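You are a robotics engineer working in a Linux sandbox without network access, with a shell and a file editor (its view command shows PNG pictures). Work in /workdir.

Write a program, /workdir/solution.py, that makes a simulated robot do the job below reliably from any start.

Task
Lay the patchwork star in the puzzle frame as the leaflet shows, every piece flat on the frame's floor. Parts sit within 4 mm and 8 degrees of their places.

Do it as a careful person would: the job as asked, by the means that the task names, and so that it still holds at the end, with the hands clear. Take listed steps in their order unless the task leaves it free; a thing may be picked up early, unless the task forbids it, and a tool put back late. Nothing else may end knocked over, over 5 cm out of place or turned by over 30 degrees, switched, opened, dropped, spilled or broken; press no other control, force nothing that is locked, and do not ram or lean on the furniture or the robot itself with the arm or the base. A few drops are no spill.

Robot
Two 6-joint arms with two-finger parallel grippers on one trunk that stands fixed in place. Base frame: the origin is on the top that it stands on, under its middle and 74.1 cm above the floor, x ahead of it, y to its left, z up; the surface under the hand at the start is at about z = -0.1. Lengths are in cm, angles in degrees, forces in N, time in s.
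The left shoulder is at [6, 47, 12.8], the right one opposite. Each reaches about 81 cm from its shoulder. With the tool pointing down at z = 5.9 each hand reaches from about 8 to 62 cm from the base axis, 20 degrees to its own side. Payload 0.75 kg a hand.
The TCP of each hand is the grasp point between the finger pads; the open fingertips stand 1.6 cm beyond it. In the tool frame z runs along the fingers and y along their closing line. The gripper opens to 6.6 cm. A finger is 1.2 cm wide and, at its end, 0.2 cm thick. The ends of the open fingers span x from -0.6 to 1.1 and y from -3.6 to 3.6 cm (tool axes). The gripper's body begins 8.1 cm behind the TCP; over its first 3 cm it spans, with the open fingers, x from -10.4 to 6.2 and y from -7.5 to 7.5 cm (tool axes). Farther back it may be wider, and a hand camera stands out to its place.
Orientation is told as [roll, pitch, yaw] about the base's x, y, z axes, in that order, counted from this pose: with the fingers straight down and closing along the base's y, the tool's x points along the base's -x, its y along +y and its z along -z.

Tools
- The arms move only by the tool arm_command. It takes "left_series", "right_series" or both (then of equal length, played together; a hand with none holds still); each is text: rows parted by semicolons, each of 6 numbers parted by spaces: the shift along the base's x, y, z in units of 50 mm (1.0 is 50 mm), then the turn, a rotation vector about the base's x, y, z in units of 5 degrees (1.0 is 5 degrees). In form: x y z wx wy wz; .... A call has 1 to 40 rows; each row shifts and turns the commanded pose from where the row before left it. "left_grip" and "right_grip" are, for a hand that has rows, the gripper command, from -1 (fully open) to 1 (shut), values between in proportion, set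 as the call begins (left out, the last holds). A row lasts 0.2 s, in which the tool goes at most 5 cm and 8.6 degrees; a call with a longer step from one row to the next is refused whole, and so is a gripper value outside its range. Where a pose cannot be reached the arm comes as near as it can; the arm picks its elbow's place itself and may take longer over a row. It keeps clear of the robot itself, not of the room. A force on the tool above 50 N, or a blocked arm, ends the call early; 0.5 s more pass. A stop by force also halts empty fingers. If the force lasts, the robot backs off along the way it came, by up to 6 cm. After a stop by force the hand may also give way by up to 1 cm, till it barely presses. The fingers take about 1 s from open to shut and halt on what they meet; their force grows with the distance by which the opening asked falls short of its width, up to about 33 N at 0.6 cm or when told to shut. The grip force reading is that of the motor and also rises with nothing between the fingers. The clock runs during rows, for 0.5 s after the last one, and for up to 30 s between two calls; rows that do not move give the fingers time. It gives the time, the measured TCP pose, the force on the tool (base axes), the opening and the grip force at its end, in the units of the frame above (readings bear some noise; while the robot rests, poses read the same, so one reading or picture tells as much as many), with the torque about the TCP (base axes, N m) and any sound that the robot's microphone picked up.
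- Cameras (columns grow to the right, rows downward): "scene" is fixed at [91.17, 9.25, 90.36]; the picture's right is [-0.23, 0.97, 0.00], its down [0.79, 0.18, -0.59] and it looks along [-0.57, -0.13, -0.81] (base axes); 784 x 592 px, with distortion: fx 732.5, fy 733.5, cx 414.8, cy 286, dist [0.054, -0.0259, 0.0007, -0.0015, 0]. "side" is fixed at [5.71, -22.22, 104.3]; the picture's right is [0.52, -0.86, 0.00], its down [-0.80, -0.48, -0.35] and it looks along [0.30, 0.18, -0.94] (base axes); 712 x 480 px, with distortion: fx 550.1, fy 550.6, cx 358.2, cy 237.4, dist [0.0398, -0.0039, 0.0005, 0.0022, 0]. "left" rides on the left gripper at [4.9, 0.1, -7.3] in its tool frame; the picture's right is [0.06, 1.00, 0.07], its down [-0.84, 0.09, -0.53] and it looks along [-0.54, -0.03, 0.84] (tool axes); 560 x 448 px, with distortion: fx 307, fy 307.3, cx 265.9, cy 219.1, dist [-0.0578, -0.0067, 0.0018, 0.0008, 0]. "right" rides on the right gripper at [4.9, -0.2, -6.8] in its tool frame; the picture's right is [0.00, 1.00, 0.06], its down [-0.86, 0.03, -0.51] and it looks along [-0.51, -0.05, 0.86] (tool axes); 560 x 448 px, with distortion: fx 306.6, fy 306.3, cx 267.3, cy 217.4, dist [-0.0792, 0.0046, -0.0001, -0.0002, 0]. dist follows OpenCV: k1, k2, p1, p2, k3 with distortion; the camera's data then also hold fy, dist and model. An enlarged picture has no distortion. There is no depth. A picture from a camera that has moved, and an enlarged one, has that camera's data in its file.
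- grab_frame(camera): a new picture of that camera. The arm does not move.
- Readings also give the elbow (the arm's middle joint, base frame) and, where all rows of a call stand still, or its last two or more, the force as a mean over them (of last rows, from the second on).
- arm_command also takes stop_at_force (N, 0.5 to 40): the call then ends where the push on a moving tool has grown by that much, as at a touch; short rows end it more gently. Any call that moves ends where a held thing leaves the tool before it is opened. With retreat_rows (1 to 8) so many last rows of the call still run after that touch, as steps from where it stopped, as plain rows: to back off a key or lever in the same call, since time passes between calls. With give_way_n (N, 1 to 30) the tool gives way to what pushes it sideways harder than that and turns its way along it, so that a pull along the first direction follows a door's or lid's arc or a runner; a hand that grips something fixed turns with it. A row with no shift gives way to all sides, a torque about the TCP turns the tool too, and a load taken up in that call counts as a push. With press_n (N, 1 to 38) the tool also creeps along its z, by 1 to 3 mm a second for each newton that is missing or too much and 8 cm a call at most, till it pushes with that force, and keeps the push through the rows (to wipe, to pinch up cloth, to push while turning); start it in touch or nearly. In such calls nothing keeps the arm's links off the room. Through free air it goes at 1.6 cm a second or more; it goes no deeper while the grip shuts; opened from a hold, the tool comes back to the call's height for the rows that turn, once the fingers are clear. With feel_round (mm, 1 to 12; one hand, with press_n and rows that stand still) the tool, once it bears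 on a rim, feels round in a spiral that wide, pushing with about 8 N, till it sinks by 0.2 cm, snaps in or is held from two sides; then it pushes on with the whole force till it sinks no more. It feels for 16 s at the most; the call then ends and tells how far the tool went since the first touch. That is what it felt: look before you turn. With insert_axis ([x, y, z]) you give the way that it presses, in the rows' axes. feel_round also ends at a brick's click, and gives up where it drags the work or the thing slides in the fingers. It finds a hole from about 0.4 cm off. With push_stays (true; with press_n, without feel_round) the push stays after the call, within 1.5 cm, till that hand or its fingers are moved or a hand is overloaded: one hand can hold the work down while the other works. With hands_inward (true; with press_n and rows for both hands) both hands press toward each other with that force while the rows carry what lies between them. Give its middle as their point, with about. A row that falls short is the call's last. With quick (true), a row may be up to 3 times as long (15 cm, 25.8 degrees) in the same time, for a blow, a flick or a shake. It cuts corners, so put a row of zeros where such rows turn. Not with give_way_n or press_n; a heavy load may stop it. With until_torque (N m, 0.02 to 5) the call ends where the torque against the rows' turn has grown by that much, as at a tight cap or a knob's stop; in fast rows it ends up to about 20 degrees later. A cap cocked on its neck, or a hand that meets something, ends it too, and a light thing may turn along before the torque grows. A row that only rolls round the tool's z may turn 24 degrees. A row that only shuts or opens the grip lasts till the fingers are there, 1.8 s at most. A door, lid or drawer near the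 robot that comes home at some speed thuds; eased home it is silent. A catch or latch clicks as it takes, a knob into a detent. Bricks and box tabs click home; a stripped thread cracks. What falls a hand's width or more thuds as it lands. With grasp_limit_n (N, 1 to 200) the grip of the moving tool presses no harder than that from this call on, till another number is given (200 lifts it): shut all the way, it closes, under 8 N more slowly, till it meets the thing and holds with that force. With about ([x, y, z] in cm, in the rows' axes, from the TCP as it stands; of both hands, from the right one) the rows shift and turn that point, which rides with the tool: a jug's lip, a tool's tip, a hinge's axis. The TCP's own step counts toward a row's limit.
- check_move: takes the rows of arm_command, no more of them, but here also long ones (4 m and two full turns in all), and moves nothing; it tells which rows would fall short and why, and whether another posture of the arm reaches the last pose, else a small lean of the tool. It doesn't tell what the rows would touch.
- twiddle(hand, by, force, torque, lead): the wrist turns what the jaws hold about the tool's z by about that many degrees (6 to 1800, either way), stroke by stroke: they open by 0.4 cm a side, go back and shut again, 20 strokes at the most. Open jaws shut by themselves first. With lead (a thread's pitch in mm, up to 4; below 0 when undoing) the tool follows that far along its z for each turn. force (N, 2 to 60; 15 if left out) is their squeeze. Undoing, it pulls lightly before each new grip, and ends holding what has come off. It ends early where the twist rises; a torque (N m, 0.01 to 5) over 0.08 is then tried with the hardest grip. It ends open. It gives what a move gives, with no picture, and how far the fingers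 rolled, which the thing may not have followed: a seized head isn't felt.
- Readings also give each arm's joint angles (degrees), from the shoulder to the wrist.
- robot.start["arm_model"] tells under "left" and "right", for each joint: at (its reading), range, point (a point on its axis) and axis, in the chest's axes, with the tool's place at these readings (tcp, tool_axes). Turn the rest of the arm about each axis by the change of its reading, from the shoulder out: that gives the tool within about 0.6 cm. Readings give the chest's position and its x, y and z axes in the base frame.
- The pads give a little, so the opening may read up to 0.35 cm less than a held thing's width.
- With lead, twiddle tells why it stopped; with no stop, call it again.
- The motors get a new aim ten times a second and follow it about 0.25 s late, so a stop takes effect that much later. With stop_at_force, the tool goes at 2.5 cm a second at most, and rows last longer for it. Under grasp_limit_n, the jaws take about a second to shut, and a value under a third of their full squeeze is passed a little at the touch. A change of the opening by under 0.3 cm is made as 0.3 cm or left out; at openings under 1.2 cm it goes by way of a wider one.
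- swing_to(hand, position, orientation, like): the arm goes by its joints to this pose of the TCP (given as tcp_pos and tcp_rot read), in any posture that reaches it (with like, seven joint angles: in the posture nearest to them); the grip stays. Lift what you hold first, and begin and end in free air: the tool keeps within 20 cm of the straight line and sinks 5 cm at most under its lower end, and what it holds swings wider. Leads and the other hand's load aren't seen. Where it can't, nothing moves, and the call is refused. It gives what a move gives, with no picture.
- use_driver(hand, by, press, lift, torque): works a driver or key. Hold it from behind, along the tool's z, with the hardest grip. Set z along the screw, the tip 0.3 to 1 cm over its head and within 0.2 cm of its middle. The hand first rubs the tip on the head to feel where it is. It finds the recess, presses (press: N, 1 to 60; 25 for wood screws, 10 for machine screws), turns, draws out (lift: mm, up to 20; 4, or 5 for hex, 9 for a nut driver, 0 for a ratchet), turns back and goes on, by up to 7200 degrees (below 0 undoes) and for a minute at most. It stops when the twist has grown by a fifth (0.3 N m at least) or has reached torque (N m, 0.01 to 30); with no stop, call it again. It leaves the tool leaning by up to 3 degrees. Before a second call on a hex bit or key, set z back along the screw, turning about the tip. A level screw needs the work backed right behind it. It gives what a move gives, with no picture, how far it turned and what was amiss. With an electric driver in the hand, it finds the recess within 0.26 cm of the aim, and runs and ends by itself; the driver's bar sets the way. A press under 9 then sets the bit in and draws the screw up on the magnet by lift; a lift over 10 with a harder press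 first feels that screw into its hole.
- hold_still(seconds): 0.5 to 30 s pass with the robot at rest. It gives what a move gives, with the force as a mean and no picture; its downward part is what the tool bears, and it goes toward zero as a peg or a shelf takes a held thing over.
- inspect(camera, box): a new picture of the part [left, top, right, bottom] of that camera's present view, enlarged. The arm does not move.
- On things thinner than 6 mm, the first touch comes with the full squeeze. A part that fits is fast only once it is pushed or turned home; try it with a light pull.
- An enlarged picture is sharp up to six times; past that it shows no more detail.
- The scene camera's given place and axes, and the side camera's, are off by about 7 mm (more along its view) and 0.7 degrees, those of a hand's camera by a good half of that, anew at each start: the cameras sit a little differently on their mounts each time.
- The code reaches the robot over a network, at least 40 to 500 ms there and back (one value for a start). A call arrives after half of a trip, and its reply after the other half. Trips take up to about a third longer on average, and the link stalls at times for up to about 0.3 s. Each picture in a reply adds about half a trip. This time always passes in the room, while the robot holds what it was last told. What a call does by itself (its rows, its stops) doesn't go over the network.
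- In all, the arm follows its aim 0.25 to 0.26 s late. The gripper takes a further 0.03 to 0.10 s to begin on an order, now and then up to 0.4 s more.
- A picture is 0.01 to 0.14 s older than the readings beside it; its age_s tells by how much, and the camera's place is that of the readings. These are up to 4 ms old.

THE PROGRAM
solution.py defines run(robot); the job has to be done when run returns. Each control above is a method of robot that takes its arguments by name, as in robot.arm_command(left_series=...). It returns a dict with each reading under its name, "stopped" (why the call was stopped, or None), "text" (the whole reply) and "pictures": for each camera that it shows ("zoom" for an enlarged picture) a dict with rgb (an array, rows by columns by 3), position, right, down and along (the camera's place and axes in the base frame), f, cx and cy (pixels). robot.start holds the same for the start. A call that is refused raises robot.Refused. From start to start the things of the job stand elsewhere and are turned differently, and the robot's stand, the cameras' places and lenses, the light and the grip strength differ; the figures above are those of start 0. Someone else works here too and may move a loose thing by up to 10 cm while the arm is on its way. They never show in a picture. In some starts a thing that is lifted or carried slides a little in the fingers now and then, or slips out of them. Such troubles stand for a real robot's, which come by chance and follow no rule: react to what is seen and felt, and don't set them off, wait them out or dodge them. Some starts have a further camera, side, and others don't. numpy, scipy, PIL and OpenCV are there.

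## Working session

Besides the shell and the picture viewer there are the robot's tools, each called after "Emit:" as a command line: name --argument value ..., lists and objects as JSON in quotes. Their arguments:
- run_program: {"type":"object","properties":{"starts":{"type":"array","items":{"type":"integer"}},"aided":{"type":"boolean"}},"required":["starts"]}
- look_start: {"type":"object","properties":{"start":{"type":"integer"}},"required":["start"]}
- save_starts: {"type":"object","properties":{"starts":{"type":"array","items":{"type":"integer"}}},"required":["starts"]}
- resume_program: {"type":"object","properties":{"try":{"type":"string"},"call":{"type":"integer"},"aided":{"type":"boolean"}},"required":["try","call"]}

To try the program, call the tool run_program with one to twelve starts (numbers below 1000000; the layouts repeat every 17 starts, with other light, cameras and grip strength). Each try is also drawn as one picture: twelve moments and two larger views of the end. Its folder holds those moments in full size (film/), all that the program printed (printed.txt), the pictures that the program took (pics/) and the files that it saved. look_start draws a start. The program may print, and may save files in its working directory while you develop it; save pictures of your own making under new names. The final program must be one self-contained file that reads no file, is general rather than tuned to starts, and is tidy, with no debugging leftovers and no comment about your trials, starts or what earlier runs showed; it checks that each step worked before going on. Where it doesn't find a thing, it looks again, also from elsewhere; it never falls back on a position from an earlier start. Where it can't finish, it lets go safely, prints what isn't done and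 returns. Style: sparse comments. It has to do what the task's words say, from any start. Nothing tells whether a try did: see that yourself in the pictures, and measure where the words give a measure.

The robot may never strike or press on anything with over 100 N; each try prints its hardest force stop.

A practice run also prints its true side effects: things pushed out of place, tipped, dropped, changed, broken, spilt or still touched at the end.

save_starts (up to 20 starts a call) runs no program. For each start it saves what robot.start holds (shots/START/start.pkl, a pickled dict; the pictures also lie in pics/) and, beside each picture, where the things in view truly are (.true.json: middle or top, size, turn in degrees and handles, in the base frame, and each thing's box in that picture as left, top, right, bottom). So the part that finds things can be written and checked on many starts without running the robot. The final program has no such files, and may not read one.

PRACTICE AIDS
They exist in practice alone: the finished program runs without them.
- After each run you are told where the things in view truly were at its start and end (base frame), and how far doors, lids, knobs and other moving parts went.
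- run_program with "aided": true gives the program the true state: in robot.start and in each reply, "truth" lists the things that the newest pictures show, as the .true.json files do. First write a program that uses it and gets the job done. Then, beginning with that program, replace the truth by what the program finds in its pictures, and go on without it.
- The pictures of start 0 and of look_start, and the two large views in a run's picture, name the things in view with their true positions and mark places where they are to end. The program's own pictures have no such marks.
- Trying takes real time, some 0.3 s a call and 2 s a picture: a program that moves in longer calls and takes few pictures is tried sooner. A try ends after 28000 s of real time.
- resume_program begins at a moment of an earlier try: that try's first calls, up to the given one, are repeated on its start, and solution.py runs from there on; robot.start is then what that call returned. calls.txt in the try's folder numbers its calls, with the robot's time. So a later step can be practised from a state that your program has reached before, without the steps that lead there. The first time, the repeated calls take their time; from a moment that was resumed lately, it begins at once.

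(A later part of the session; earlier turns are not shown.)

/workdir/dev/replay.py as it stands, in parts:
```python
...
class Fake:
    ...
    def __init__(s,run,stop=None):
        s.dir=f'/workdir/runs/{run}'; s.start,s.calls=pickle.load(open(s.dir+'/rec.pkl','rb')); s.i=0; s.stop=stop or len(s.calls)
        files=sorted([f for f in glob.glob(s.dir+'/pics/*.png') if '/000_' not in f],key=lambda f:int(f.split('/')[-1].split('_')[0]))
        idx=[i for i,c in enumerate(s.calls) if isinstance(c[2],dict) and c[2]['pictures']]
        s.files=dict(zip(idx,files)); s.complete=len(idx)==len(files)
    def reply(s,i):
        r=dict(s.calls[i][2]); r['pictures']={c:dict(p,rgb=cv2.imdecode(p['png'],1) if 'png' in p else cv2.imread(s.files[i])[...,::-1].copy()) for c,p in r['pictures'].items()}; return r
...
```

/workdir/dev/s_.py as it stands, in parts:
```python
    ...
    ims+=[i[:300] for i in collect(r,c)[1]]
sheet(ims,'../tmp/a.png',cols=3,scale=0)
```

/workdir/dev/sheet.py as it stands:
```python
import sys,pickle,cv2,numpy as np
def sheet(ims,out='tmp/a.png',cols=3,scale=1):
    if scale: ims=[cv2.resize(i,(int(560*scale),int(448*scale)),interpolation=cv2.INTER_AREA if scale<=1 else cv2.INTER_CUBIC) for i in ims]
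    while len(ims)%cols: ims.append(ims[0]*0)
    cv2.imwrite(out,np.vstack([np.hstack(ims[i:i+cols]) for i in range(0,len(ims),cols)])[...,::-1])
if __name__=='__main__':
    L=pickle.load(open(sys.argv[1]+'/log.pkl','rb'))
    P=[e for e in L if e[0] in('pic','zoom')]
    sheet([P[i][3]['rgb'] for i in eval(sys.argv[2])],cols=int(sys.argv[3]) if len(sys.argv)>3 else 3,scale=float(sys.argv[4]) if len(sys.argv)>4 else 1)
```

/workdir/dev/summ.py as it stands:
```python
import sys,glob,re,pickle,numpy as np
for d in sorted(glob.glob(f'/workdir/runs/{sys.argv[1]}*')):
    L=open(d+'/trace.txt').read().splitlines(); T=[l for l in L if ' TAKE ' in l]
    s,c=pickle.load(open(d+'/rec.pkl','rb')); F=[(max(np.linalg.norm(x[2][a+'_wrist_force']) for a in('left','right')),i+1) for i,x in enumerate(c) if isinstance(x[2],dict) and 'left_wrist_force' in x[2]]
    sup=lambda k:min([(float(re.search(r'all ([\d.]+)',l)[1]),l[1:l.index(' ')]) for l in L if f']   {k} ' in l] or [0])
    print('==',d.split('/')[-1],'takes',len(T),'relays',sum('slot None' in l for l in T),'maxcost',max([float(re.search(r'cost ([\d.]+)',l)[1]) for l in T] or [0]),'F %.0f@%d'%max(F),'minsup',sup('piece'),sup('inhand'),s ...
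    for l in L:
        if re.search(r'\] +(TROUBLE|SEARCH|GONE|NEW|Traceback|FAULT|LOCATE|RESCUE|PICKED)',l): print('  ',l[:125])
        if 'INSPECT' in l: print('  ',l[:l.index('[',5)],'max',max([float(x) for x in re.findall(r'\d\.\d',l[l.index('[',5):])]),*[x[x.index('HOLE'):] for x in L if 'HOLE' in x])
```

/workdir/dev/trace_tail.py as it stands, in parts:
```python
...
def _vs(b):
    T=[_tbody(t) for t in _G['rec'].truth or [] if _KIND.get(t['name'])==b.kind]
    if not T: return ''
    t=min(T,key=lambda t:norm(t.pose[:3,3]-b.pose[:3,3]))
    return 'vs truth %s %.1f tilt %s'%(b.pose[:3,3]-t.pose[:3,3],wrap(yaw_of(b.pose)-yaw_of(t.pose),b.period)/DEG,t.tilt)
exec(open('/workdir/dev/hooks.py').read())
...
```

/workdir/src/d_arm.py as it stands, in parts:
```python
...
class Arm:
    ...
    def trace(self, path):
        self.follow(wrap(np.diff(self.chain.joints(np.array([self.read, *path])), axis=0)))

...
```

Emit:
run_program --starts '[18,19,20,21,22,23,24,25]' --aided true

```text
start 18: the program ran to its end; ended at 3613 s after 1662 calls; force stops 0; side effects: none; picture: runs/020_start18/film.png
truly, at the start (base frame, cm): puzzle frame middle [41.1, 4.3, 0.4], turned 107.0 degrees; large square middle [47.8, -20.0, 1.2], turned 6.0 degrees; red triangle middle [27.5, 25.2, 1.2], turned 170.0 degrees; red triangle middle [35.0, 36.1, 1.2], turned 71.0 degrees; red triangle middle [45.6, 26.0, 1.2], turned 171.0 degrees; red triangle middle [48.9, -33.7, 1.2], turned 78.0 degrees; blue triangle middle [21.6, 41.1, 1.2], turned 31.0 degrees; blue triangle middle [35.7, 43.1, 1.2], turned -92.0 degrees; blue triangle middle [42.3, 35.4, 1.2], turned -123.0 degrees; blue triangle middle [34.0, 29.1, 1.2], turned 43.0 degrees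; large triangle middle [30.9, -18.5, 1.2], turned -58.0 degrees; large triangle middle [29.5, -34.3, 1.2], turned 160.0 degrees; large triangle middle [36.5, -20.8, 1.2], turned -38.0 degrees; large triangle middle [35.9, -33.1, 1.2], turned 152.0 degrees; small square middle [26.0, 33.1, 1.2], turned -179.0 degrees; small square middle [43.0, -34.8, 1.2], turned 167.0 degrees
truly, at the end (base frame, cm): puzzle frame middle [40.4, 4.7, 0.4], turned 107.0 degrees; large square middle [40.5, 4.7, 2.0], turned 18.0 degrees; red triangle middle [35.0, 0.6, 2.0], turned 107.0 degrees; red triangle middle [36.3, 10.1, 2.0], turned 18.0 degrees; red triangle middle [45.9, 8.5, 2.0], turned -73.0 degrees; red triangle middle [44.5, -0.8, 2.0], turned -163.0 degrees; blue triangle middle [40.7, 11.5, 2.0], turned 107.0 degrees; blue triangle middle [40.2, -2.1, 2.0], turned -73.0 degrees; blue triangle middle [33.6, 4.9, 2.0], turned -163.0 degrees; blue triangle middle [47.2, 4.6, 2.0], turned 17.0 degrees; large triangle middle [42.9, -3.5, 2.0], turned -117.0 degrees; large triangle middle [48.5, 7.2, 2.0], turned -28.0 degrees; large triangle middle [37.7, 12.8, 2.0], turned 62.0 degrees; large triangle middle [32.3, 2.2, 2.0], turned 153.0 degrees; small square middle [32.4, 8.9, 2.0], turned -163.0 degrees; small square middle [36.2, -3.3, 2.0], turned -163.0 degrees
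The star is laid.
truth max [2.33 1.15 0.   1.  ]

start 19: the program ran to its end; ended at 1993 s after 991 calls; force stops 0; side effects: none; picture: runs/020_start19/film.png
truly, at the start (base frame, cm): puzzle frame middle [32.8, -2.3, 0.8], turned -85.0 degrees; large square middle [44.2, -30.2, 1.6], turned 94.0 degrees; red triangle middle [26.3, 20.1, 1.6], turned -95.0 degrees; red triangle middle [44.5, 28.8, 1.6], turned -171.0 degrees; red triangle middle [46.7, 18.8, 1.6], turned -171.0 degrees; red triangle middle [47.8, -45.3, 1.6], turned 99.0 degrees; blue triangle middle [27.8, 35.8, 1.6], turned -16.0 degrees; blue triangle middle [33.8, 36.7, 1.6], turned -171.0 degrees; blue triangle middle [35.9, 25.5, 1.6], turned 135.0 degrees; blue triangle middle [47.8, -38.7, 1.6], turned -78.0 degrees; large triangle middle [26.7, -31.4, 1.6], turned 122.0 degrees; large triangle middle [25.2, -41.8, 1.6], turned 143.0 degrees; large triangle middle [37.1, -28.7, 1.6], turned -47.0 degrees; large triangle middle [36.1, -42.6, 1.6], turned -40.0 degrees; small square middle [26.3, 27.5, 1.6], turned -40.0 degrees; small square middle [38.5, 17.1, 1.6], turned 27.0 degrees
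truly, at the end (base frame, cm): puzzle frame middle [32.5, -2.0, 0.8], turned -86.0 degrees; large square middle [32.5, -2.0, 2.7], turned 95.0 degrees; red triangle middle [29.5, 5.1, 2.7], turned 4.0 degrees; red triangle middle [25.4, -5.1, 2.7], turned 94.0 degrees; red triangle middle [39.8, 1.1, 2.7], turned -85.0 degrees; red triangle middle [35.6, -9.1, 2.7], turned -175.0 degrees; blue triangle middle [40.1, -4.0, 2.7], turned 4.0 degrees; blue triangle middle [25.0, 0.0, 2.7], turned -177.0 degrees; blue triangle middle [34.6, 5.5, 2.7], turned 95.0 degrees; blue triangle middle [30.5, -9.5, 2.7], turned -86.0 degrees; large triangle middle [31.7, 7.7, 2.7], turned 49.0 degrees; large triangle middle [22.8, -2.6, 2.7], turned 139.0 degrees; large triangle middle [33.1, -11.7, 2.7], turned -131.0 degrees; large triangle middle [42.2, -1.4, 2.7], turned -41.0 degrees; small square middle [25.7, -9.8, 2.7], turned 94.0 degrees; small square middle [39.3, 5.9, 2.7], turned 4.0 degrees
The star is laid.
truth max [2.59 1.14 0.   1.  ]

start 20: the program ran to its end; ended at 2225 s after 943 calls; force stops 0; side effects: none; picture: runs/020_start20/film.png
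truly, at the start (base frame, cm): puzzle frame middle [26.4, 1.2, 0.3], turned -151.0 degrees; large square middle [41.6, -21.0, 1.1], turned 91.0 degrees; blue triangle middle [44.3, 19.7, 1.1], turned -85.0 degrees; blue triangle middle [36.4, 37.2, 1.1], turned 91.0 degrees; blue triangle middle [44.9, 27.1, 1.1], turned 116.0 degrees; blue triangle middle [44.0, -31.4, 1.1], turned -126.0 degrees; red triangle middle [28.9, 40.2, 1.1], turned 159.0 degrees; red triangle middle [28.9, 25.3, 1.1], turned 76.0 degrees; red triangle middle [38.0, 31.8, 1.1], turned 0.0 degrees; red triangle middle [42.4, -37.2, 1.1], turned 86.0 degrees; large triangle middle [22.4, -25.2, 1.1], turned 164.0 degrees; large triangle middle [12.0, -32.1, 0.6], turned 132.0 degrees; large triangle middle [29.9, -21.9, 1.1], turned 127.0 degrees; large triangle middle [32.5, -36.9, 1.1], turned -76.0 degrees; small square middle [28.4, 31.8, 1.1], turned -165.0 degrees; small square middle [35.7, 24.6, 1.1], turned 68.0 degrees
truly, at the end (base frame, cm): puzzle frame middle [26.4, 1.1, 0.3], turned -151.0 degrees; large square middle [41.6, -21.0, 1.1], turned 91.0 degrees; blue triangle middle [44.2, 19.6, 1.1], turned -84.0 degrees; blue triangle middle [36.1, 37.0, 1.1], turned 92.0 degrees; blue triangle middle [44.7, 27.0, 1.1], turned 117.0 degrees; blue triangle middle [44.0, -31.4, 1.1], turned -126.0 degrees; red triangle middle [28.8, 40.2, 1.1], turned 168.0 degrees; red triangle middle [28.8, 24.9, 1.1], turned 76.0 degrees; red triangle middle [37.7, 31.6, 1.1], turned 0.0 degrees; red triangle middle [42.4, -37.2, 1.1], turned 86.0 degrees; large triangle middle [19.1, -2.9, 1.9], turned 164.0 degrees; large triangle middle [12.0, -32.1, 0.6], turned 132.0 degrees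; large triangle middle [26.1, -13.8, 2.2], turned -42.0 degrees; large triangle middle [30.5, -6.2, 1.9], turned -106.0 degrees; small square middle [17.8, 3.6, 1.9], turned -151.0 degrees; small square middle [35.1, -1.3, 1.9], turned -151.0 degrees
Not finished: a white piece is not to be found. Pieces not in place: {'white': 2, 'blue': 4, 'red': 4, 'yellow': 1}.
truth max [366.49  13.46  90.   178.  ]

start 21: the program ran to its end; ended at 1174 s after 532 calls; force stops 0; side effects: none; picture: runs/020_start21/film.png
truly, at the start (base frame, cm): puzzle frame middle [35.9, 0.0, 0.7], turned -86.0 degrees; large square middle [43.6, -23.1, 1.5], turned 81.0 degrees; red triangle middle [23.4, 34.7, 1.5], turned -57.0 degrees; red triangle middle [47.7, -34.6, 1.5], turned -76.0 degrees; red triangle middle [43.2, 19.3, 1.5], turned -131.0 degrees; red triangle middle [48.8, -37.2, 1.5], turned 110.0 degrees; blue triangle middle [28.5, 20.1, 1.5], turned 4.0 degrees; blue triangle middle [33.7, 39.2, 1.5], turned 11.0 degrees; blue triangle middle [34.0, 31.8, 1.5], turned 44.0 degrees; blue triangle middle [42.0, 31.3, 1.5], turned 41.0 degrees; large triangle middle [13.3, -21.1, 1.0], turned 144.0 degrees; large triangle middle [26.2, -40.3, 1.5], turned 144.0 degrees; large triangle middle [36.3, -25.9, 1.5], turned -43.0 degrees; large triangle middle [34.0, -40.2, 1.5], turned -170.0 degrees; small square middle [10.2, 12.9, 1.0], turned -70.0 degrees; small square middle [32.4, 22.8, 1.5], turned 59.0 degrees
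truly, at the end (base frame, cm): puzzle frame middle [35.7, 0.0, 0.7], turned -87.0 degrees; large square middle [43.6, -23.1, 1.5], turned 81.0 degrees; red triangle middle [23.4, 34.7, 1.5], turned -57.0 degrees; red triangle middle [47.7, -34.6, 1.5], turned -76.0 degrees; red triangle middle [43.2, 19.3, 1.5], turned -131.0 degrees; red triangle middle [48.8, -37.2, 1.5], turned 110.0 degrees; blue triangle middle [28.5, 20.1, 1.5], turned 4.0 degrees; blue triangle middle [33.7, 39.2, 1.5], turned 11.0 degrees; blue triangle middle [34.0, 31.8, 1.5], turned 44.0 degrees; blue triangle middle [42.0, 31.1, 1.5], turned 41.0 degrees; large triangle middle [13.3, -21.1, 1.0], turned 144.0 degrees; large triangle middle [26.2, -40.3, 1.5], turned 144.0 degrees; large triangle middle [36.3, -25.9, 1.5], turned -43.0 degrees; large triangle middle [37.3, -13.4, 1.0], turned 154.0 degrees; small square middle [28.7, 5.9, 2.3], turned -87.0 degrees; small square middle [42.8, -6.2, 2.3], turned -87.0 degrees
Not finished: a fallen white piece is out of reach. Pieces not in place: {'white': 4, 'red': 4, 'blue': 4, 'yellow': 1}.
truth max [338.33  14.22 180.   179.  ]

start 22: the program ran to its end; ended at 2465 s after 1120 calls; force stops 0; side effects: none; picture: runs/020_start22/film.png
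truly, at the start (base frame, cm): puzzle frame middle [35.2, -15.5, 0.9], turned -90.0 degrees; large square middle [38.5, -38.7, 1.7], turned 172.0 degrees; red triangle middle [34.1, 23.7, 1.7], turned -169.0 degrees; red triangle middle [39.7, 15.9, 1.7], turned 131.0 degrees; red triangle middle [31.4, 9.8, 1.7], turned 72.0 degrees; red triangle middle [41.1, -53.5, 1.7], turned 81.0 degrees; blue triangle middle [16.9, 5.0, 1.2], turned -35.0 degrees; blue triangle middle [38.8, 24.0, 1.7], turned 134.0 degrees; blue triangle middle [46.3, 15.2, 1.7], turned 144.0 degrees; blue triangle middle [40.6, -49.3, 1.7], turned -128.0 degrees; large triangle middle [13.0, -30.5, 1.2], turned -51.0 degrees; large triangle middle [19.8, -52.8, 1.7], turned 153.0 degrees; large triangle middle [25.8, -36.7, 1.7], turned 55.0 degrees; large triangle middle [25.6, -51.9, 1.7], turned 114.0 degrees; small square middle [44.6, 4.7, 1.7], turned 114.0 degrees; small square middle [37.5, 7.7, 1.7], turned 22.0 degrees
truly, at the end (base frame, cm): puzzle frame middle [35.2, -15.8, 0.9], turned -90.0 degrees; large square middle [35.2, -15.8, 2.6], turned 180.0 degrees; red triangle middle [37.6, -22.5, 2.6], turned 180.0 degrees; red triangle middle [32.9, -9.0, 2.6], turned 0.0 degrees; red triangle middle [28.4, -18.1, 2.6], turned 90.0 degrees; red triangle middle [42.0, -13.4, 2.6], turned -90.0 degrees; blue triangle middle [42.0, -18.1, 2.6], turned -1.0 degrees; blue triangle middle [37.3, -9.0, 2.6], turned 90.0 degrees; blue triangle middle [28.5, -13.6, 2.6], turned 179.0 degrees; blue triangle middle [32.9, -22.5, 2.6], turned -90.0 degrees; large triangle middle [44.1, -15.7, 2.6], turned -45.0 degrees; large triangle middle [35.1, -24.7, 2.6], turned -135.0 degrees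; large triangle middle [35.1, -6.8, 2.6], turned 45.0 degrees; large triangle middle [26.3, -15.8, 2.6], turned 135.0 degrees; small square middle [42.0, -22.5, 2.6], turned 90.0 degrees; small square middle [42.0, -9.0, 2.6], turned 0.0 degrees
The star is laid.
truth max [2.29 0.92 0.   1.  ]

start 23: the program ran to its end; ended at 470 s after 189 calls; force stops 0; side effects: none; picture: runs/020_start23/film.png
truly, at the start (base frame, cm): puzzle frame middle [36.7, -7.5, 0.3], turned -79.0 degrees; large square middle [38.8, -32.4, 1.0], turned -146.0 degrees; red triangle middle [15.3, 20.1, 0.6], turned 82.0 degrees; red triangle middle [44.7, 16.3, 1.0], turned 94.0 degrees; red triangle middle [39.3, 33.1, 1.0], turned -170.0 degrees; red triangle middle [38.6, -47.7, 1.0], turned 98.0 degrees; blue triangle middle [29.1, 16.8, 1.0], turned 77.0 degrees; blue triangle middle [38.2, 26.4, 1.0], turned -81.0 degrees; blue triangle middle [45.1, 22.8, 1.0], turned 20.0 degrees; blue triangle middle [40.6, -42.7, 1.0], turned 173.0 degrees; large triangle middle [24.3, -29.9, 1.0], turned -32.0 degrees; large triangle middle [22.1, -42.2, 1.0], turned -65.0 degrees; large triangle middle [28.4, -30.1, 1.0], turned 164.0 degrees; large triangle middle [27.2, -40.0, 1.0], turned 96.0 degrees; small square middle [30.4, 23.2, 1.0], turned 177.0 degrees; small square middle [38.9, 16.5, 1.0], turned 52.0 degrees
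truly, at the end (base frame, cm): puzzle frame middle [36.4, -7.2, 0.3], turned -79.0 degrees; large square middle [38.8, -32.4, 1.0], turned -146.0 degrees; red triangle middle [15.3, 20.1, 0.6], turned 82.0 degrees; red triangle middle [44.7, 16.3, 1.0], turned 94.0 degrees; red triangle middle [39.3, 33.1, 1.0], turned -170.0 degrees; red triangle middle [38.6, -47.7, 1.0], turned 98.0 degrees; blue triangle middle [29.1, 16.8, 1.0], turned 77.0 degrees; blue triangle middle [38.2, 26.4, 1.0], turned -81.0 degrees; blue triangle middle [45.1, 22.8, 1.0], turned 20.0 degrees; blue triangle middle [40.6, -42.7, 1.0], turned 173.0 degrees; large triangle middle [24.3, -29.9, 1.0], turned -32.0 degrees; large triangle middle [22.1, -42.2, 1.0], turned -65.0 degrees; large triangle middle [28.4, -30.1, 1.0], turned 164.0 degrees; large triangle middle [27.2, -40.0, 1.0], turned 96.0 degrees; small square middle [28.6, -2.0, 1.9], turned -170.0 degrees; small square middle [38.9, 16.5, 1.0], turned 52.0 degrees
Not finished: a fallen green piece is out of reach. Pieces not in place: {'green': 3, 'white': 4, 'red': 4, 'blue': 4, 'yellow': 1}.
truth max [367.05  14.22   0.   179.  ]

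start 24: the program ran to its end; ended at 1876 s after 760 calls; force stops 0; side effects: none; picture: runs/020_start24/film.png
truly, at the start (base frame, cm): puzzle frame middle [25.9, 6.8, 0.5], turned 8.0 degrees; large square middle [43.8, -24.5, 1.2], turned 66.0 degrees; red triangle middle [39.8, 28.3, 1.2], turned 25.0 degrees; red triangle middle [39.4, 35.7, 1.2], turned 177.0 degrees; red triangle middle [33.0, 45.8, 1.2], turned 45.0 degrees; red triangle middle [36.4, -38.3, 1.2], turned 67.0 degrees; blue triangle middle [26.5, 44.3, 1.2], turned 100.0 degrees; blue triangle middle [25.1, 29.3, 1.2], turned -177.0 degrees; blue triangle middle [31.7, -34.7, 1.2], turned -176.0 degrees; blue triangle middle [32.6, 36.3, 1.2], turned 117.0 degrees; large triangle middle [27.2, -16.4, 1.2], turned -28.0 degrees; large triangle middle [20.1, -26.8, 1.2], turned 143.0 degrees; large triangle middle [32.1, -20.0, 1.2], turned 114.0 degrees; large triangle middle [26.2, -29.4, 1.2], turned 113.0 degrees; small square middle [27.2, 36.0, 1.2], turned -96.0 degrees; small square middle [32.9, 30.2, 1.2], turned 22.0 degrees
truly, at the end (base frame, cm): puzzle frame middle [25.8, 6.6, 0.5], turned 8.0 degrees; large square middle [43.8, -24.5, 1.2], turned 66.0 degrees; red triangle middle [32.1, 9.8, 2.1], turned -82.0 degrees; red triangle middle [29.0, 0.4, 2.1], turned -172.0 degrees; red triangle middle [29.8, 28.9, 1.2], turned 142.0 degrees; red triangle middle [36.4, -38.3, 1.2], turned 67.0 degrees; blue triangle middle [26.5, 44.3, 1.2], turned 100.0 degrees; blue triangle middle [25.1, 29.3, 1.2], turned -177.0 degrees; blue triangle middle [31.7, -34.7, 1.2], turned -176.0 degrees; blue triangle middle [32.6, 36.3, 1.2], turned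 117.0 degrees; large triangle middle [27.1, -2.0, 2.1], turned -127.0 degrees; large triangle middle [17.2, 5.5, 2.1], turned 143.0 degrees; large triangle middle [24.7, 15.2, 2.1], turned 53.0 degrees; large triangle middle [34.5, 7.8, 2.1], turned -37.0 degrees; small square middle [18.5, 12.2, 2.1], turned -83.0 degrees; small square middle [31.5, 14.0, 2.1], turned 8.0 degrees
Not finished: a fallen red piece is out of reach. Pieces not in place: {'red': 2, 'blue': 4, 'yellow': 1}.
truth max [411.51   9.2  180.   136.  ]

start 25: the program ran to its end; ended at 2832 s after 1226 calls; force stops 0; side effects: none; picture: runs/020_start25/film.png
truly, at the start (base frame, cm): puzzle frame middle [37.0, 8.6, 1.1], turned -94.0 degrees; large square middle [44.6, -18.7, 1.9], turned 91.0 degrees; red triangle middle [25.5, 27.5, 1.9], turned 87.0 degrees; red triangle middle [35.9, 34.6, 1.9], turned -159.0 degrees; red triangle middle [43.5, 30.0, 1.9], turned -6.0 degrees; red triangle middle [48.1, -35.4, 1.9], turned 85.0 degrees; blue triangle middle [26.6, 47.5, 1.9], turned 42.0 degrees; blue triangle middle [36.6, 46.0, 1.9], turned -158.0 degrees; blue triangle middle [44.0, 35.4, 1.9], turned -23.0 degrees; blue triangle middle [48.1, -30.0, 1.9], turned -128.0 degrees; large triangle middle [15.9, -17.0, 1.4], turned -12.0 degrees; large triangle middle [10.4, -28.2, 1.4], turned -4.0 degrees; large triangle middle [36.5, -20.5, 1.9], turned -42.0 degrees; large triangle middle [32.8, -31.7, 1.9], turned -174.0 degrees; small square middle [26.1, 38.4, 1.9], turned 83.0 degrees; small square middle [34.3, 30.5, 1.9], turned 177.0 degrees
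truly, at the end (base frame, cm): puzzle frame middle [37.3, 7.9, 1.1], turned -95.0 degrees; large square middle [44.8, -18.8, 1.9], turned 90.0 degrees; red triangle middle [25.5, 27.5, 1.9], turned 87.0 degrees; red triangle middle [35.9, 34.6, 1.9], turned -159.0 degrees; red triangle middle [43.5, 30.0, 1.9], turned -6.0 degrees; red triangle middle [48.1, -35.4, 1.9], turned 85.0 degrees; blue triangle middle [26.6, 47.5, 1.9], turned 42.0 degrees; blue triangle middle [36.6, 46.0, 1.9], turned -158.0 degrees; blue triangle middle [44.0, 35.4, 1.9], turned -23.0 degrees; blue triangle middle [48.1, -30.0, 1.9], turned -128.0 degrees; large triangle middle [38.2, 17.4, 2.9], turned 40.0 degrees; large triangle middle [27.7, 8.6, 2.9], turned 131.0 degrees; large triangle middle [36.4, -1.7, 2.9], turned -140.0 degrees; large triangle middle [31.6, -7.0, -0.1], turned 145.0 degrees; small square middle [30.7, 15.6, 2.9], turned 86.0 degrees; small square middle [43.9, 0.1, 2.9], turned -4.0 degrees
Not finished: a white piece is not to be found. Pieces not in place: {'white': 1, 'red': 4, 'blue': 4, 'yellow': 1}.
truth max [385.76  42.78  90.   154.  ]
```

```bash
cd /workdir && python dev/summ.py 020 | grep -v 'TROUBLE dropped' | sed -E 's/ [0-9]+s\]/]/; s/ +/ /g; s/(LOCATE [a-z]+) \[[^]]*\]/\1/; s/minsup.*//; s/vs truth//' | cut -c1-130 > tmp/m1.txt; wc -l tmp/m1.txt; awk '/start18/,/start20/' tmp/m1.txt
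```

```text
336 tmp/m1.txt
== 020_start18 takes 24 relays 2 maxcost 2.74 F 9@676 
 [75] FAULT drop green (27.45 29.45 6.90 y3 t0.5)  [-0.75 -0.55 6.13] -1.5 tilt 0
 [89] LOCATE green (27.46 29.85 0.95 y95 t1.8) q 0.48 1.05 223  [-0.74 -0.15 0.18] -0.1 ti
 [97] LOCATE green (27.47 29.80 0.77 y-174 t2.8) q 0.50 1.05 224  [-0.73 -0.2 -0. ] 1.0 t
 [238] TROUBLE the piece is not where it was
 [249] NEW white (27.48 -21.06 0.98 y-57 t0.1)
 [249] GONE white (28.60 -18.27 1.02 y-58 t0.1)
 [412] TROUBLE the right arm was stopped: stopped in row 7 (right hand): the held thing left the tool; the commanded pose
 [426] LOCATE white (29.67 -33.91 1.06 y157 t3.3) q 0.54 1.03 133  [-0.81 -0.16 0.29] -
 [434] LOCATE white (29.75 -33.95 0.95 y157 t1.0) q 0.53 1.04 136  [-0.73 -0.19 0.18] -
 [434] FAULT shift 8.8 -12.19082965105393 
 [450] TROUBLE the frame is not where it was
 [488] FAULT drop white inframe (43.18 4.68 7.50 y-12 t0.7)  [-1.1 -0.47 5.93] -9.7 tilt 0
 [502] LOCATE white (43.51 4.99 1.72 y-3 t2.0) q 0.45 1.02 132  [-0.77 -0.17 0.15] -0.9 t
 [510] LOCATE white (43.49 4.96 1.71 y-2 t0.7) q 0.53 1.05 146  [-0.79 -0.19 0.13] 0.3 ti
 [787] FAULT drop blue inframe (41.76 13.24 6.66 y27 t0.5)  [0.16 5.1 4.61] 106.0 tilt 90
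 [801] LOCATE blue (41.80 8.21 2.19 y-78 t87.7) q 0.41 1.25 89  [0.2 0.07 0.13] 0.7 tilt 
 [801] RESCUE left faces cost 6.1 lean 29 skew 0 -> (14.00 1.00 1.81 y-120 t48.0)
 [809] LOCATE blue (41.85 8.12 2.10 y-78 t88.8) q 0.46 1.23 90  [ 0.26 -0.02 0.05] 1.3 ti
 [809] RESCUE left faces cost 6.8 lean 31 skew 0 -> (14.00 1.00 1.81 y-120 t48.0)
 [828] PICKED 0.81
 [846] LOCATE blue (12.31 2.22 0.62 y-111 t117.3) q 0.51 1.06 102  [ 0.5 -0.66 0.34] -0.
 [846] RESCUE left faces cost 4.2 lean 21 skew 20 -> (11.00 1.00 1.56 y-120 t48.0)
 [854] LOCATE blue (12.27 2.22 0.70 y-111 t114.3) q 0.53 1.12 95  [ 0.47 -0.66 0.42] -0.3
 [854] RESCUE left faces cost 3.9 lean 28 skew 20 -> (11.00 1.00 1.80 y-130 t48.0)
 [869] PICKED 0.84
 [889] LOCATE blue (9.67 1.74 0.70 y-126 t115.8) q 0.52 1.09 98  [ 0.34 -1.01 0.42] -1.0 til
 [889] RESCUE left faces cost 3.6 lean 28 skew 20 -> (11.00 1.00 1.81 y-130 t48.0)
 [897] LOCATE blue (9.66 1.75 0.68 y-128 t116.7) q 0.54 1.06 104  [ 0.33 -1. 0.4 ] -3.3
 [897] RESCUE left faces cost 3.6 lean 27 skew 20 -> (11.00 1.00 1.80 y-130 t48.0)
 [910] PICKED 0.81
 [928] LOCATE blue (9.54 2.00 0.77 y-120 t116.1) q 0.52 1.07 98  [ 0.44 -0.82 0.49] -3.1 
 [928] RESCUE left faces cost 3.8 lean 27 skew 20 -> (11.00 1.00 1.81 y-130 t48.0)
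 [936] LOCATE blue (9.50 2.01 0.64 y-121 t117.0) q 0.54 1.07 106  [ 0.4 -0.81 0.36] -3.7
 [936] RESCUE left faces cost 3.9 lean 28 skew 20 -> (11.00 1.00 1.81 y-130 t48.0)
 [950] PICKED 0.81
 [968] LOCATE blue (9.83 1.79 0.68 y-127 t115.5) q 0.51 1.08 98  [ 0.44 -0.95 0.4 ] -4.7 
 [968] RESCUE left faces cost 3.5 lean 27 skew 20 -> (11.00 1.00 1.81 y-130 t48.0)
 [976] LOCATE blue (9.78 1.81 0.64 y-124 t116.3) q 0.54 1.07 105  [ 0.39 -0.93 0.36] -2.5
 [976] RESCUE left faces cost 3.7 lean 27 skew 20 -> (11.00 1.00 1.80 y-130 t48.0)
 [990] PICKED 0.81
 [1008] LOCATE blue (10.23 2.19 0.81 y-128 t116.7) q 0.50 1.08 101  [ 0.42 -0.96 0.53] -4
 [1008] RESCUE left faces cost 3.5 lean 27 skew 20 -> (11.00 1.00 1.80 y-130 t48.0)
 [1016] LOCATE blue (10.22 2.25 0.65 y-128 t117.0) q 0.54 1.07 104  [ 0.4 -0.9 0.37] -3
 [1016] RESCUE left faces cost 3.6 lean 27 skew 20 -> (11.00 1.00 1.80 y-130 t48.0)
 [1027] PICKED 0.84
 [1045] LOCATE blue (9.49 1.72 0.70 y-117 t117.3) q 0.51 1.07 106  [ 0.52 -0.79 0.42] -1.
 [1045] RESCUE left faces cost 4.1 lean 28 skew 20 -> (11.00 1.00 1.79 y-130 t48.0)
 [1053] LOCATE blue (9.46 1.71 0.65 y-118 t116.2) q 0.55 1.08 104  [ 0.49 -0.8 0.37] -2.7 t
 [1053] RESCUE left faces cost 3.9 lean 27 skew 20 -> (11.00 1.00 1.79 y-130 t48.0)
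 [1064] PICKED 0.81
 [1082] LOCATE blue (9.58 2.08 0.74 y-120 t116.5) q 0.51 1.08 100  [ 0.47 -0.85 0.46] -1.
 [1082] RESCUE left faces cost 3.9 lean 28 skew 20 -> (11.00 1.00 1.80 y-130 t48.0)
 [1090] LOCATE blue (9.55 2.07 0.69 y-119 t115.4) q 0.55 1.08 104  [ 0.44 -0.85 0.41] -1.
 [1090] RESCUE left faces cost 3.8 lean 28 skew 20 -> (11.00 1.00 1.79 y-130 t48.0)
 [1104] PICKED 0.81
 [1124] LOCATE blue (9.51 1.68 0.68 y-120 t114.9) q 0.52 1.08 98  [ 0.36 -0.95 0.4 ] 0.0 til
 [1124] RESCUE left faces cost 3.7 lean 28 skew 20 -> (11.00 1.00 1.80 y-130 t48.0)
 [1132] LOCATE blue (9.50 1.69 0.62 y-120 t115.7) q 0.55 1.07 104  [ 0.35 -0.94 0.34] 0.2
 [1132] RESCUE left faces cost 3.8 lean 29 skew 20 -> (11.00 1.00 1.79 y-130 t48.0)
 [1153] PICKED 0.84
 [1171] LOCATE blue (9.97 1.83 0.73 y-128 t116.1) q 0.52 1.09 99  [ 0.32 -1.03 0.45] -1.7
 [1171] RESCUE left faces cost 3.5 lean 28 skew 20 -> (11.00 1.00 1.79 y-130 t48.0)
 [1179] LOCATE blue (9.94 1.86 0.68 y-127 t116.7) q 0.53 1.07 105  [ 0.29 -1. 0.4 ] -1.
 [1179] RESCUE left faces cost 3.6 lean 28 skew 20 -> (11.00 1.00 1.79 y-130 t48.0)
 [1194] PICKED 0.84
 [1212] LOCATE blue (9.71 2.31 0.70 y-124 t115.3) q 0.53 1.09 98  [ 0.44 -0.92 0.42] -3.5 ti
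 [1212] RESCUE left faces cost 3.6 lean 26 skew 20 -> (11.00 1.00 1.79 y-130 t48.0)
 [1220] LOCATE blue (9.66 2.31 0.65 y-123 t115.9) q 0.54 1.07 103  [ 0.4 -0.93 0.37] -1.
 [1220] RESCUE left faces cost 3.7 lean 28 skew 20 -> (11.00 1.00 1.78 y-130 t48.0)
 [1235] PICKED 0.81
 [1253] LOCATE blue (9.42 2.51 0.71 y-117 t115.2) q 0.51 1.07 100  [ 0.4 -0.82 0.43] 1.0
 [1253] RESCUE left faces cost 3.9 lean 29 skew 20 -> (11.00 1.00 1.79 y-130 t48.0)
 [1261] LOCATE blue (9.39 2.52 0.66 y-120 t115.8) q 0.55 1.09 102  [ 0.37 -0.8 0.38] -1.9 t
 [1261] RESCUE left faces cost 3.9 lean 27 skew 20 -> (11.00 1.00 1.78 y-130 t48.0)
 [1278] PICKED 0.84
 [1296] LOCATE blue (9.79 1.53 0.68 y-126 t115.1) q 0.51 1.08 98  [ 0.41 -0.91 0.4 ] -3.7
 [1296] RESCUE left faces cost 3.5 lean 26 skew 20 -> (11.00 1.00 1.78 y-130 t48.0)
 [1304] LOCATE blue (9.75 1.51 0.69 y-123 t116.3) q 0.53 1.06 105  [ 0.37 -0.93 0.41] -1.
 [1304] RESCUE left faces cost 3.7 lean 28 skew 20 -> (11.00 1.00 1.78 y-130 t48.0)
 [1324] PICKED 0.84
 [1342] LOCATE blue (9.70 2.86 0.62 y-127 t116.0) q 0.52 1.08 108  [ 0.35 -1. 0.34] -0.
 [1342] RESCUE left faces cost 3.6 lean 28 skew 20 -> (11.00 1.00 1.78 y-130 t48.0)
 [1350] LOCATE blue (9.70 2.83 0.66 y-128 t116.1) q 0.54 1.10 104  [ 0.35 -1.03 0.38] -2.
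 [1350] RESCUE left faces cost 3.5 lean 28 skew 20 -> (11.00 1.00 1.78 y-130 t48.0)
 [1361] PICKED 0.84
 [1379] LOCATE blue (9.90 1.92 0.69 y-126 t115.6) q 0.51 1.08 100  [ 0.4 -0.92 0.41] -3.
 [1379] RESCUE left faces cost 3.5 lean 27 skew 20 -> (11.00 1.00 1.78 y-130 t48.0)
 [1387] LOCATE blue (9.86 1.94 0.68 y-125 t116.9) q 0.53 1.07 106  [ 0.36 -0.9 0.4 ] -2.
 [1387] RESCUE left faces cost 3.7 lean 28 skew 20 -> (11.00 1.00 1.78 y-130 t48.0)
 [1397] PICKED 0.81
 [1416] LOCATE blue (9.37 2.10 0.75 y-117 t115.6) q 0.52 1.07 99  [ 0.44 -0.83 0.47] 1.8 til
 [1416] RESCUE left faces cost 3.9 lean 28 skew 20 -> (11.00 1.00 1.78 y-130 t48.0)
 [1424] LOCATE blue (9.35 2.10 0.72 y-119 t115.4) q 0.56 1.08 105  [ 0.41 -0.83 0.43] -0.4 t
 [1424] RESCUE left faces cost 3.8 lean 28 skew 20 -> (11.00 1.00 1.78 y-130 t48.0)
 [1439] PICKED 0.84
 [1457] LOCATE blue (9.54 1.89 0.68 y-119 t115.1) q 0.51 1.07 98  [ 0.39 -0.94 0.4 ] 1.2 
 [1457] RESCUE left faces cost 3.8 lean 29 skew 20 -> (11.00 1.00 1.78 y-130 t48.0)
 [1465] LOCATE blue (9.52 1.90 0.64 y-119 t116.1) q 0.54 1.07 104  [ 0.37 -0.93 0.36] 0.9
 [1465] RESCUE left faces cost 3.9 lean 29 skew 20 -> (11.00 1.00 1.78 y-130 t48.0)
 [1480] PICKED 0.81
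 [1498] LOCATE blue (9.62 2.43 0.71 y-116 t115.0) q 0.51 1.06 100  [ 0.43 -0.88 0.43] -0.
 [1498] RESCUE left faces cost 3.9 lean 28 skew 20 -> (11.00 1.00 1.78 y-130 t48.0)
 [1506] LOCATE blue (9.59 2.45 0.68 y-118 t115.6) q 0.56 1.07 102  [ 0.4 -0.86 0.4 ] -2.
 [1506] RESCUE left faces cost 3.9 lean 27 skew 20 -> (11.00 1.00 1.78 y-130 t48.0)
 [1522] PICKED 0.84
 [1540] LOCATE blue (12.25 -0.01 0.36 y-119 t3.7) q 0.43 1.05 115  [-0.8 -0.24 0.13] 0.7
 [1548] LOCATE blue (12.28 -0.01 0.34 y-120 t0.8) q 0.43 1.09 111  [-0.77 -0.24 0.1 ] 0.1
 [1659] INSPECT True max 2.1 HOLE 0.9 HOLE 1.2 HOLE 0.9 HOLE 1.5
== 020_start19 takes 24 relays 0 maxcost 1.64 F 8@983 
 [114] FAULT drop green inframe (26.81 8.13 7.23 y88 t0.6)  [0.11 0.23 4.27] 4.7 tilt 0
 [128] LOCATE green (26.85 8.25 3.08 y174 t0.5) q 0.49 0.98 278  [0.15 0.35 0.11] 0.9 tilt 
 [128] RESCUE left knob cost 0.0 lean 0 skew 0 -> (14.00 1.00 0.57 y0 t0.0)
 [136] LOCATE green (26.81 8.24 3.02 y-96 t1.5) q 0.46 0.98 239  [0.11 0.34 0.05] 1.1 tilt 
 [136] RESCUE left knob cost 0.0 lean 2 skew 0 -> (14.00 1.00 0.58 y0 t0.0)
 [148] PICKED 1.26
 [181] FAULT drop green (17.78 -0.97 8.15 y1 t0.7)  [0.18 0.33 7.55] -3.0 tilt 0
 [195] LOCATE green (17.86 -1.07 0.77 y4 t1.2) q 0.44 0.98 244  [0.26 0.23 0.17] 0.3 tilt 0
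 [203] LOCATE green (17.81 -1.04 0.77 y-87 t0.9) q 0.46 1.00 239  [0.21 0.26 0.17] -1.1 til
 [292] FAULT drop green (39.64 20.01 8.05 y21 t0.3)  [ 0.14 14.41 5.95] 15.9 tilt 0
 [306] LOCATE green (39.66 20.04 1.26 y111 t0.8) q 0.49 1.04 244  [ 0.16 14.44 -0.84] 16.4 
 [314] LOCATE green (39.64 19.97 1.15 y-159 t0.2) q 0.51 1.07 242  [ 0.14 14.37 -0.95] 15.6
 [415] FAULT shift 6.8 3.7757165973180307 held
 [419] TROUBLE the frame is not where it was
 [427] FAULT drop white inframe (25.31 -2.33 8.08 y133 t4.1)  [0.74 0.36 5.98] -6.4 tilt 0
 [441] LOCATE white (24.76 -2.40 2.35 y138 t0.9) q 0.44 0.98 154  [0.19 0.29 0.25] -0.6 til
 [449] LOCATE white (24.72 -2.49 2.21 y138 t2.1) q 0.44 0.97 151  [0.15 0.2 0.11] -0.6 til
 [524] FAULT drop white (32.42 -23.51 7.74 y104 t0.2)  [-0.31 1.25 6.32] -5.6 tilt 9
 [538] LOCATE white (33.03 -24.36 1.71 y110 t9.6) q 0.49 1.05 142  [0.3 0.41 0.29] 0.5
 [538] RESCUE right knob cost 0.3 lean 10 skew 0 -> (11.00 7.00 0.60 y40 t0.0)
 [546] LOCATE white (32.98 -24.39 1.59 y110 t8.0) q 0.49 1.04 145  [0.25 0.37 0.17] -0.
 [546] RESCUE right knob cost 0.3 lean 8 skew 0 -> (11.00 7.00 0.60 y40 t0.0)
 [557] PICKED 1.26
 [578] TROUBLE the piece is not where it was
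 [585] GONE white (10.92 7.04 0.86 y40 t0.0)
 [585] NEW white (13.06 -0.36 0.76 y41 t0.1)
 [988] INSPECT True max 2.8 HOLE 0.3 HOLE 1.4
== 020_start20 takes 10 relays 0 maxcost 0.6 F 8@429 
```

```bash
cd /workdir && cat > dev/t.sh <<'EOF'
#!/bin/bash
awk -F'[][ ]' -v a=$2 -v b=$3 '$2>=a && $2<=b' /workdir/runs/$1/trace.txt | sed -E 's/ [0-9]+s\]/]/; s/ +/ /g' | cut -c1-${4:-140}
EOF
chmod +x dev/t.sh; dev/t.sh 020_start18 905 922; cd dev; python - <<'EOF'
from replay import *
f=Fake('020_start18')
for i in range(908,922):
    n,kw,r=f.calls[i]
    print(i+1,n[:4],kw.get('left_grip',''),r.get('left_tcp_pos'),r.get('left_tcp_rot'),r.get('left_opening'),r.get('left_wrist_force'))
EOF
awk '/start20/,0' ../tmp/m1.txt | grep -E '==|FAULT drop|TROUBLE|RESCUE' | sed -E 's/\([^)]*\)//g; s/\[[^]]* [^]]*\]//; s/cost [0-9.]+ lean.*//' | awk '{k=$2 $3 $4 $5; if(k!=p||$2=="FAULT")print; p=k}' | cut -c1-80
```

```text
[906] settle True 3 [ 0.3 0.9 -0.5 1.4 -0.2 -0.3] [0.5, -1.3, 0.2]
[907] settle True 1 [ 0.1 -0.5 0.4 1.2 0.7 -0. ] [0.9, 0.3, 0.0]
[910] PICKED 0.81
[913] inhand all 1.00 [0. 0. 0. 0. 0. 0.] knob [ 0. 15.2 16.8] axis [ 0. 57.3]
[916] settle True 1 [-1.5 -1.1 -0.1 -0.4 0.8 0.3] [-0.6, 2.4, -0.9]
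[919] settle True 0 [-1.2 0.7 3.2 -0.1 -0.1 0.4] [-0.7, 0.8, -1.1]
[920] LAID blue moved [222.5 42.8 -2.5 21.7 44.3 -30.6] off [1.62 0.02 0.01 0.2 ] from aim 0.4 clear 2.0 open 3 known 16 vs truth [-0.74 -0.
[922] frame l True sup 1.00 n47 sides 3 all 0.95 n106 [ 0.2 0.4 0. -0.1 0. -0.1] cell 4.223 (39.77 4.30 1.40 y17 t0.0)
909 arm_  [10.38, 2.82, 9.35] [-14.3, 24.0, 34.5] 0.84 [0.3, 1.0, -1.3]
910 arm_  [12.83, 0.51, 10.1] [38.2, 0.9, 78.6] 0.81 [-2.1, 4.1, -0.4]
911 arm_  [13.09, 0.3, 8.41] [38.4, 0.9, 79.1] 0.81 [0.6, -0.9, 1.7]
912 arm_  [13.22, 0.6, 6.92] [38.4, 0.9, 79.1] 0.81 [-0.1, -1.3, 1.2]
913 grab  None None None None
914 arm_  [13.19, 0.81, 4.18] [38.4, 0.8, 78.5] 0.81 [-0.9, -1.3, 1.0]
915 arm_  [13.28, 0.74, 2.89] [38.4, 0.4, 78.6] 0.81 [0.5, 1.3, 0.8]
916 arm_  [13.33, 0.79, 2.72] [37.8, 0.2, 78.2] 0.81 [-0.6, 2.4, -0.9]
917 arm_ 0.24242424242424243 [13.29, 0.78, 2.72] [37.8, 0.2, 78.1] 2.51 [0.5, 2.4, 0.1]
918 arm_  [14.88, 0.3, 4.9] [37.9, 0.1, 77.9] 2.51 [-1.7, 4.7, -0.3]
919 arm_  [14.98, 0.19, 7.88] [38.0, 0.0, 77.8] 2.51 [-0.7, 0.8, -1.1]
920 arm_ -1.0 [15.04, 0.07, 8.3] [37.9, 0.4, 78.3] 6.6 [-0.5, -0.6, -1.4]
921 arm_  [11.21, 0.32, 21.12] [-3.4, 9.8, 49.0] 6.6 [-0.6, 3.5, -3.0]
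922 grab  None None None None
== 020_start20 takes 10 relays 0 maxcost 0.6 F 8@429 
 [75] FAULT drop green inframe    -1.4 tilt 0
 [89] RESCUE left knob 
 [173] FAULT drop green    -38.6 tilt 131
 [187] RESCUE left faces 
 [388] FAULT drop white inframe    12.1 tilt 13
 [402] RESCUE right knob 
 [501] FAULT drop white    -149.0 tilt 0
 [590] TROUBLE a white piece is not to be found
== 020_start21 takes 10 relays 0 maxcost 0.37 F 8@117 
 [73] FAULT drop green inframe    2.0 tilt 11
 [87] RESCUE left knob 
 [143] FAULT drop green inframe    -1.6 tilt 16
 [157] RESCUE right knob 
 [278] FAULT drop green    7.9 tilt 0
 [357] FAULT drop green inframe    -2.4 tilt 0
 [371] RESCUE right knob 
 [464] FAULT drop white    69.6 tilt 180
 [478] TROUBLE a fallen white piece is out of reach
== 020_start22 takes 28 relays 4 maxcost 2.75 F 8@584 
 [428] FAULT drop red    -96.1 tilt 0
 [500] TROUBLE the piece is not where it was
 [633] FAULT drop red inframe    18.3 tilt 25
 [649] RESCUE right knob 
 [770] FAULT drop blue    18.1 tilt 0
 [809] FAULT drop blue inframe    -38.9 tilt 90
 [823] RESCUE left faces 
 [893] FAULT drop blue inframe    2.5 tilt 0
== 020_start23 takes 2 relays 0 maxcost 0.3 F 7@16 
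 [120] FAULT drop green inframe    -1.1 tilt 0
 [134] TROUBLE a fallen green piece is out of reach
== 020_start24 takes 16 relays 0 maxcost 1.7 F 7@660 
 [75] FAULT drop green    15.1 tilt 0
 [292] FAULT drop white    14.8 tilt 8
 [306] RESCUE right knob 
 [393] FAULT drop white inframe    137.2 tilt 0
 [407] RESCUE left faces 
 [610] FAULT drop red    -73.2 tilt 0
 [647] TROUBLE the frame is not where it was
 [691] FAULT drop red inframe    -86.0 tilt 180
 [705] TROUBLE a fallen red piece is out of reach
== 020_start25 takes 15 relays 1 maxcost 2.62 F 9@462 
 [74] FAULT drop green inframe    -1.8 tilt 109
 [88] RESCUE left faces 
 [142] TROUBLE the piece is not where it was
 [165] FAULT drop green inframe    0.9 tilt 0
 [179] RESCUE left knob 
 [267] FAULT drop green    11.9 tilt 0
 [281] RESCUE right knob 
 [461] TROUBLE the frame is not where it was
 [551] FAULT drop white inframe    -74.1 tilt 0
 [565] RESCUE right faces 
 [794] TROUBLE a white piece is not to be found
```

```bash
cd /workdir && (dev/t.sh 020_start20 501 530; dev/t.sh 020_start20 590 625; dev/t.sh 020_start23 120 150; dev/t.sh 020_start25 551 794 ) | grep -E 'LOCATE|FAULT|RESC|PICK|SEARCH|NEW|GONE' | cut -c1-120; cd dev; cat > pics.py <<'EOF'
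"""pics.py RUN:call,call ... : the last 4 pictures up to each call"""
import sys
from replay import *
from sheet import sheet
ims=[]
for a in sys.argv[1:]:
    run,cs=a.split(':'); f=Fake(run)
    for c in cs.split(','):
        for i in [i for i in f.files if i<int(c)][-4:]:
            im=next(iter(f.reply(i)['pictures'].values()))['rgb'][:260,90:450].copy(); cv2.putText(im,run[4:]+' %d'%(i+1),(5,250),0,.5,(255,255,0),1,cv2.LINE_AA); ims.append(im)
sheet(ims,'../tmp/a.png',cols=4,scale=0)
EOF
rm -f ../tmp/a.png; python pics.py 020_start20:515 020_start23:134 020_start25:720
```

```text
[501] FAULT drop white (31.00 -10.01 6.71 y105 t0.4) vs truth [ 1.16 -5. 5.27] -149.0 tilt 0
[515] LOCATE white [ 26.44 -12.41 2.64] False q 0.21 0.71 77 False
[515] SEARCH white [30.94 -9.91 0.27]
[603] LOCATE white [ 22.94 -20.41 0.63] False q 0.57 0.64 120 False
[603] SEARCH white [30.94 -9.91 0.27]
[120] FAULT drop green inframe (33.57 -18.11 6.32 y9 t0.4) vs truth [ 4.97 -16.11 4.85] -1.1 tilt 0
[134] LOCATE green [ 36.33 -22.58 0.6 ] (35.96 -21.49 1.12 y87 t174.6) q 0.58 0.93 254 vs truth [ 7.36 -19.49 -0.35] -13
[147] LOCATE green [ 36.83 -22.08 0.59] (36.01 -21.48 0.98 y32 t174.7) q 0.58 0.94 256 vs truth [ 7.41 -19.48 -0.49] 22.
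[551] FAULT drop white inframe (36.94 -2.19 7.35 y147 t1.1) vs truth [ 0.13 -1.84 4.99] -74.1 tilt 0
[565] LOCATE white [32.44 -5.74 1.32] (32.62 -6.63 1.52 y-169 t92.4) q 0.43 1.12 82 vs truth [-0.51 0.1 3.29] 46.4 tilt 
[565] RESCUE right faces cost 2.2 lean 4 skew 0 -> (14.00 -5.00 1.91 y150 t48.0)
[573] LOCATE white [32.62 -6.13 3.33] False q 0.24 0.71 88 False
[573] SEARCH white [36.94 -2.24 2.36]
[613] NEW white (57.61 17.35 1.11 y-79 t13.9)
[723] GONE white (57.61 17.35 1.11 y-79 t13.9)
[723] SEARCH white [57.61 17.35 1.11]
```

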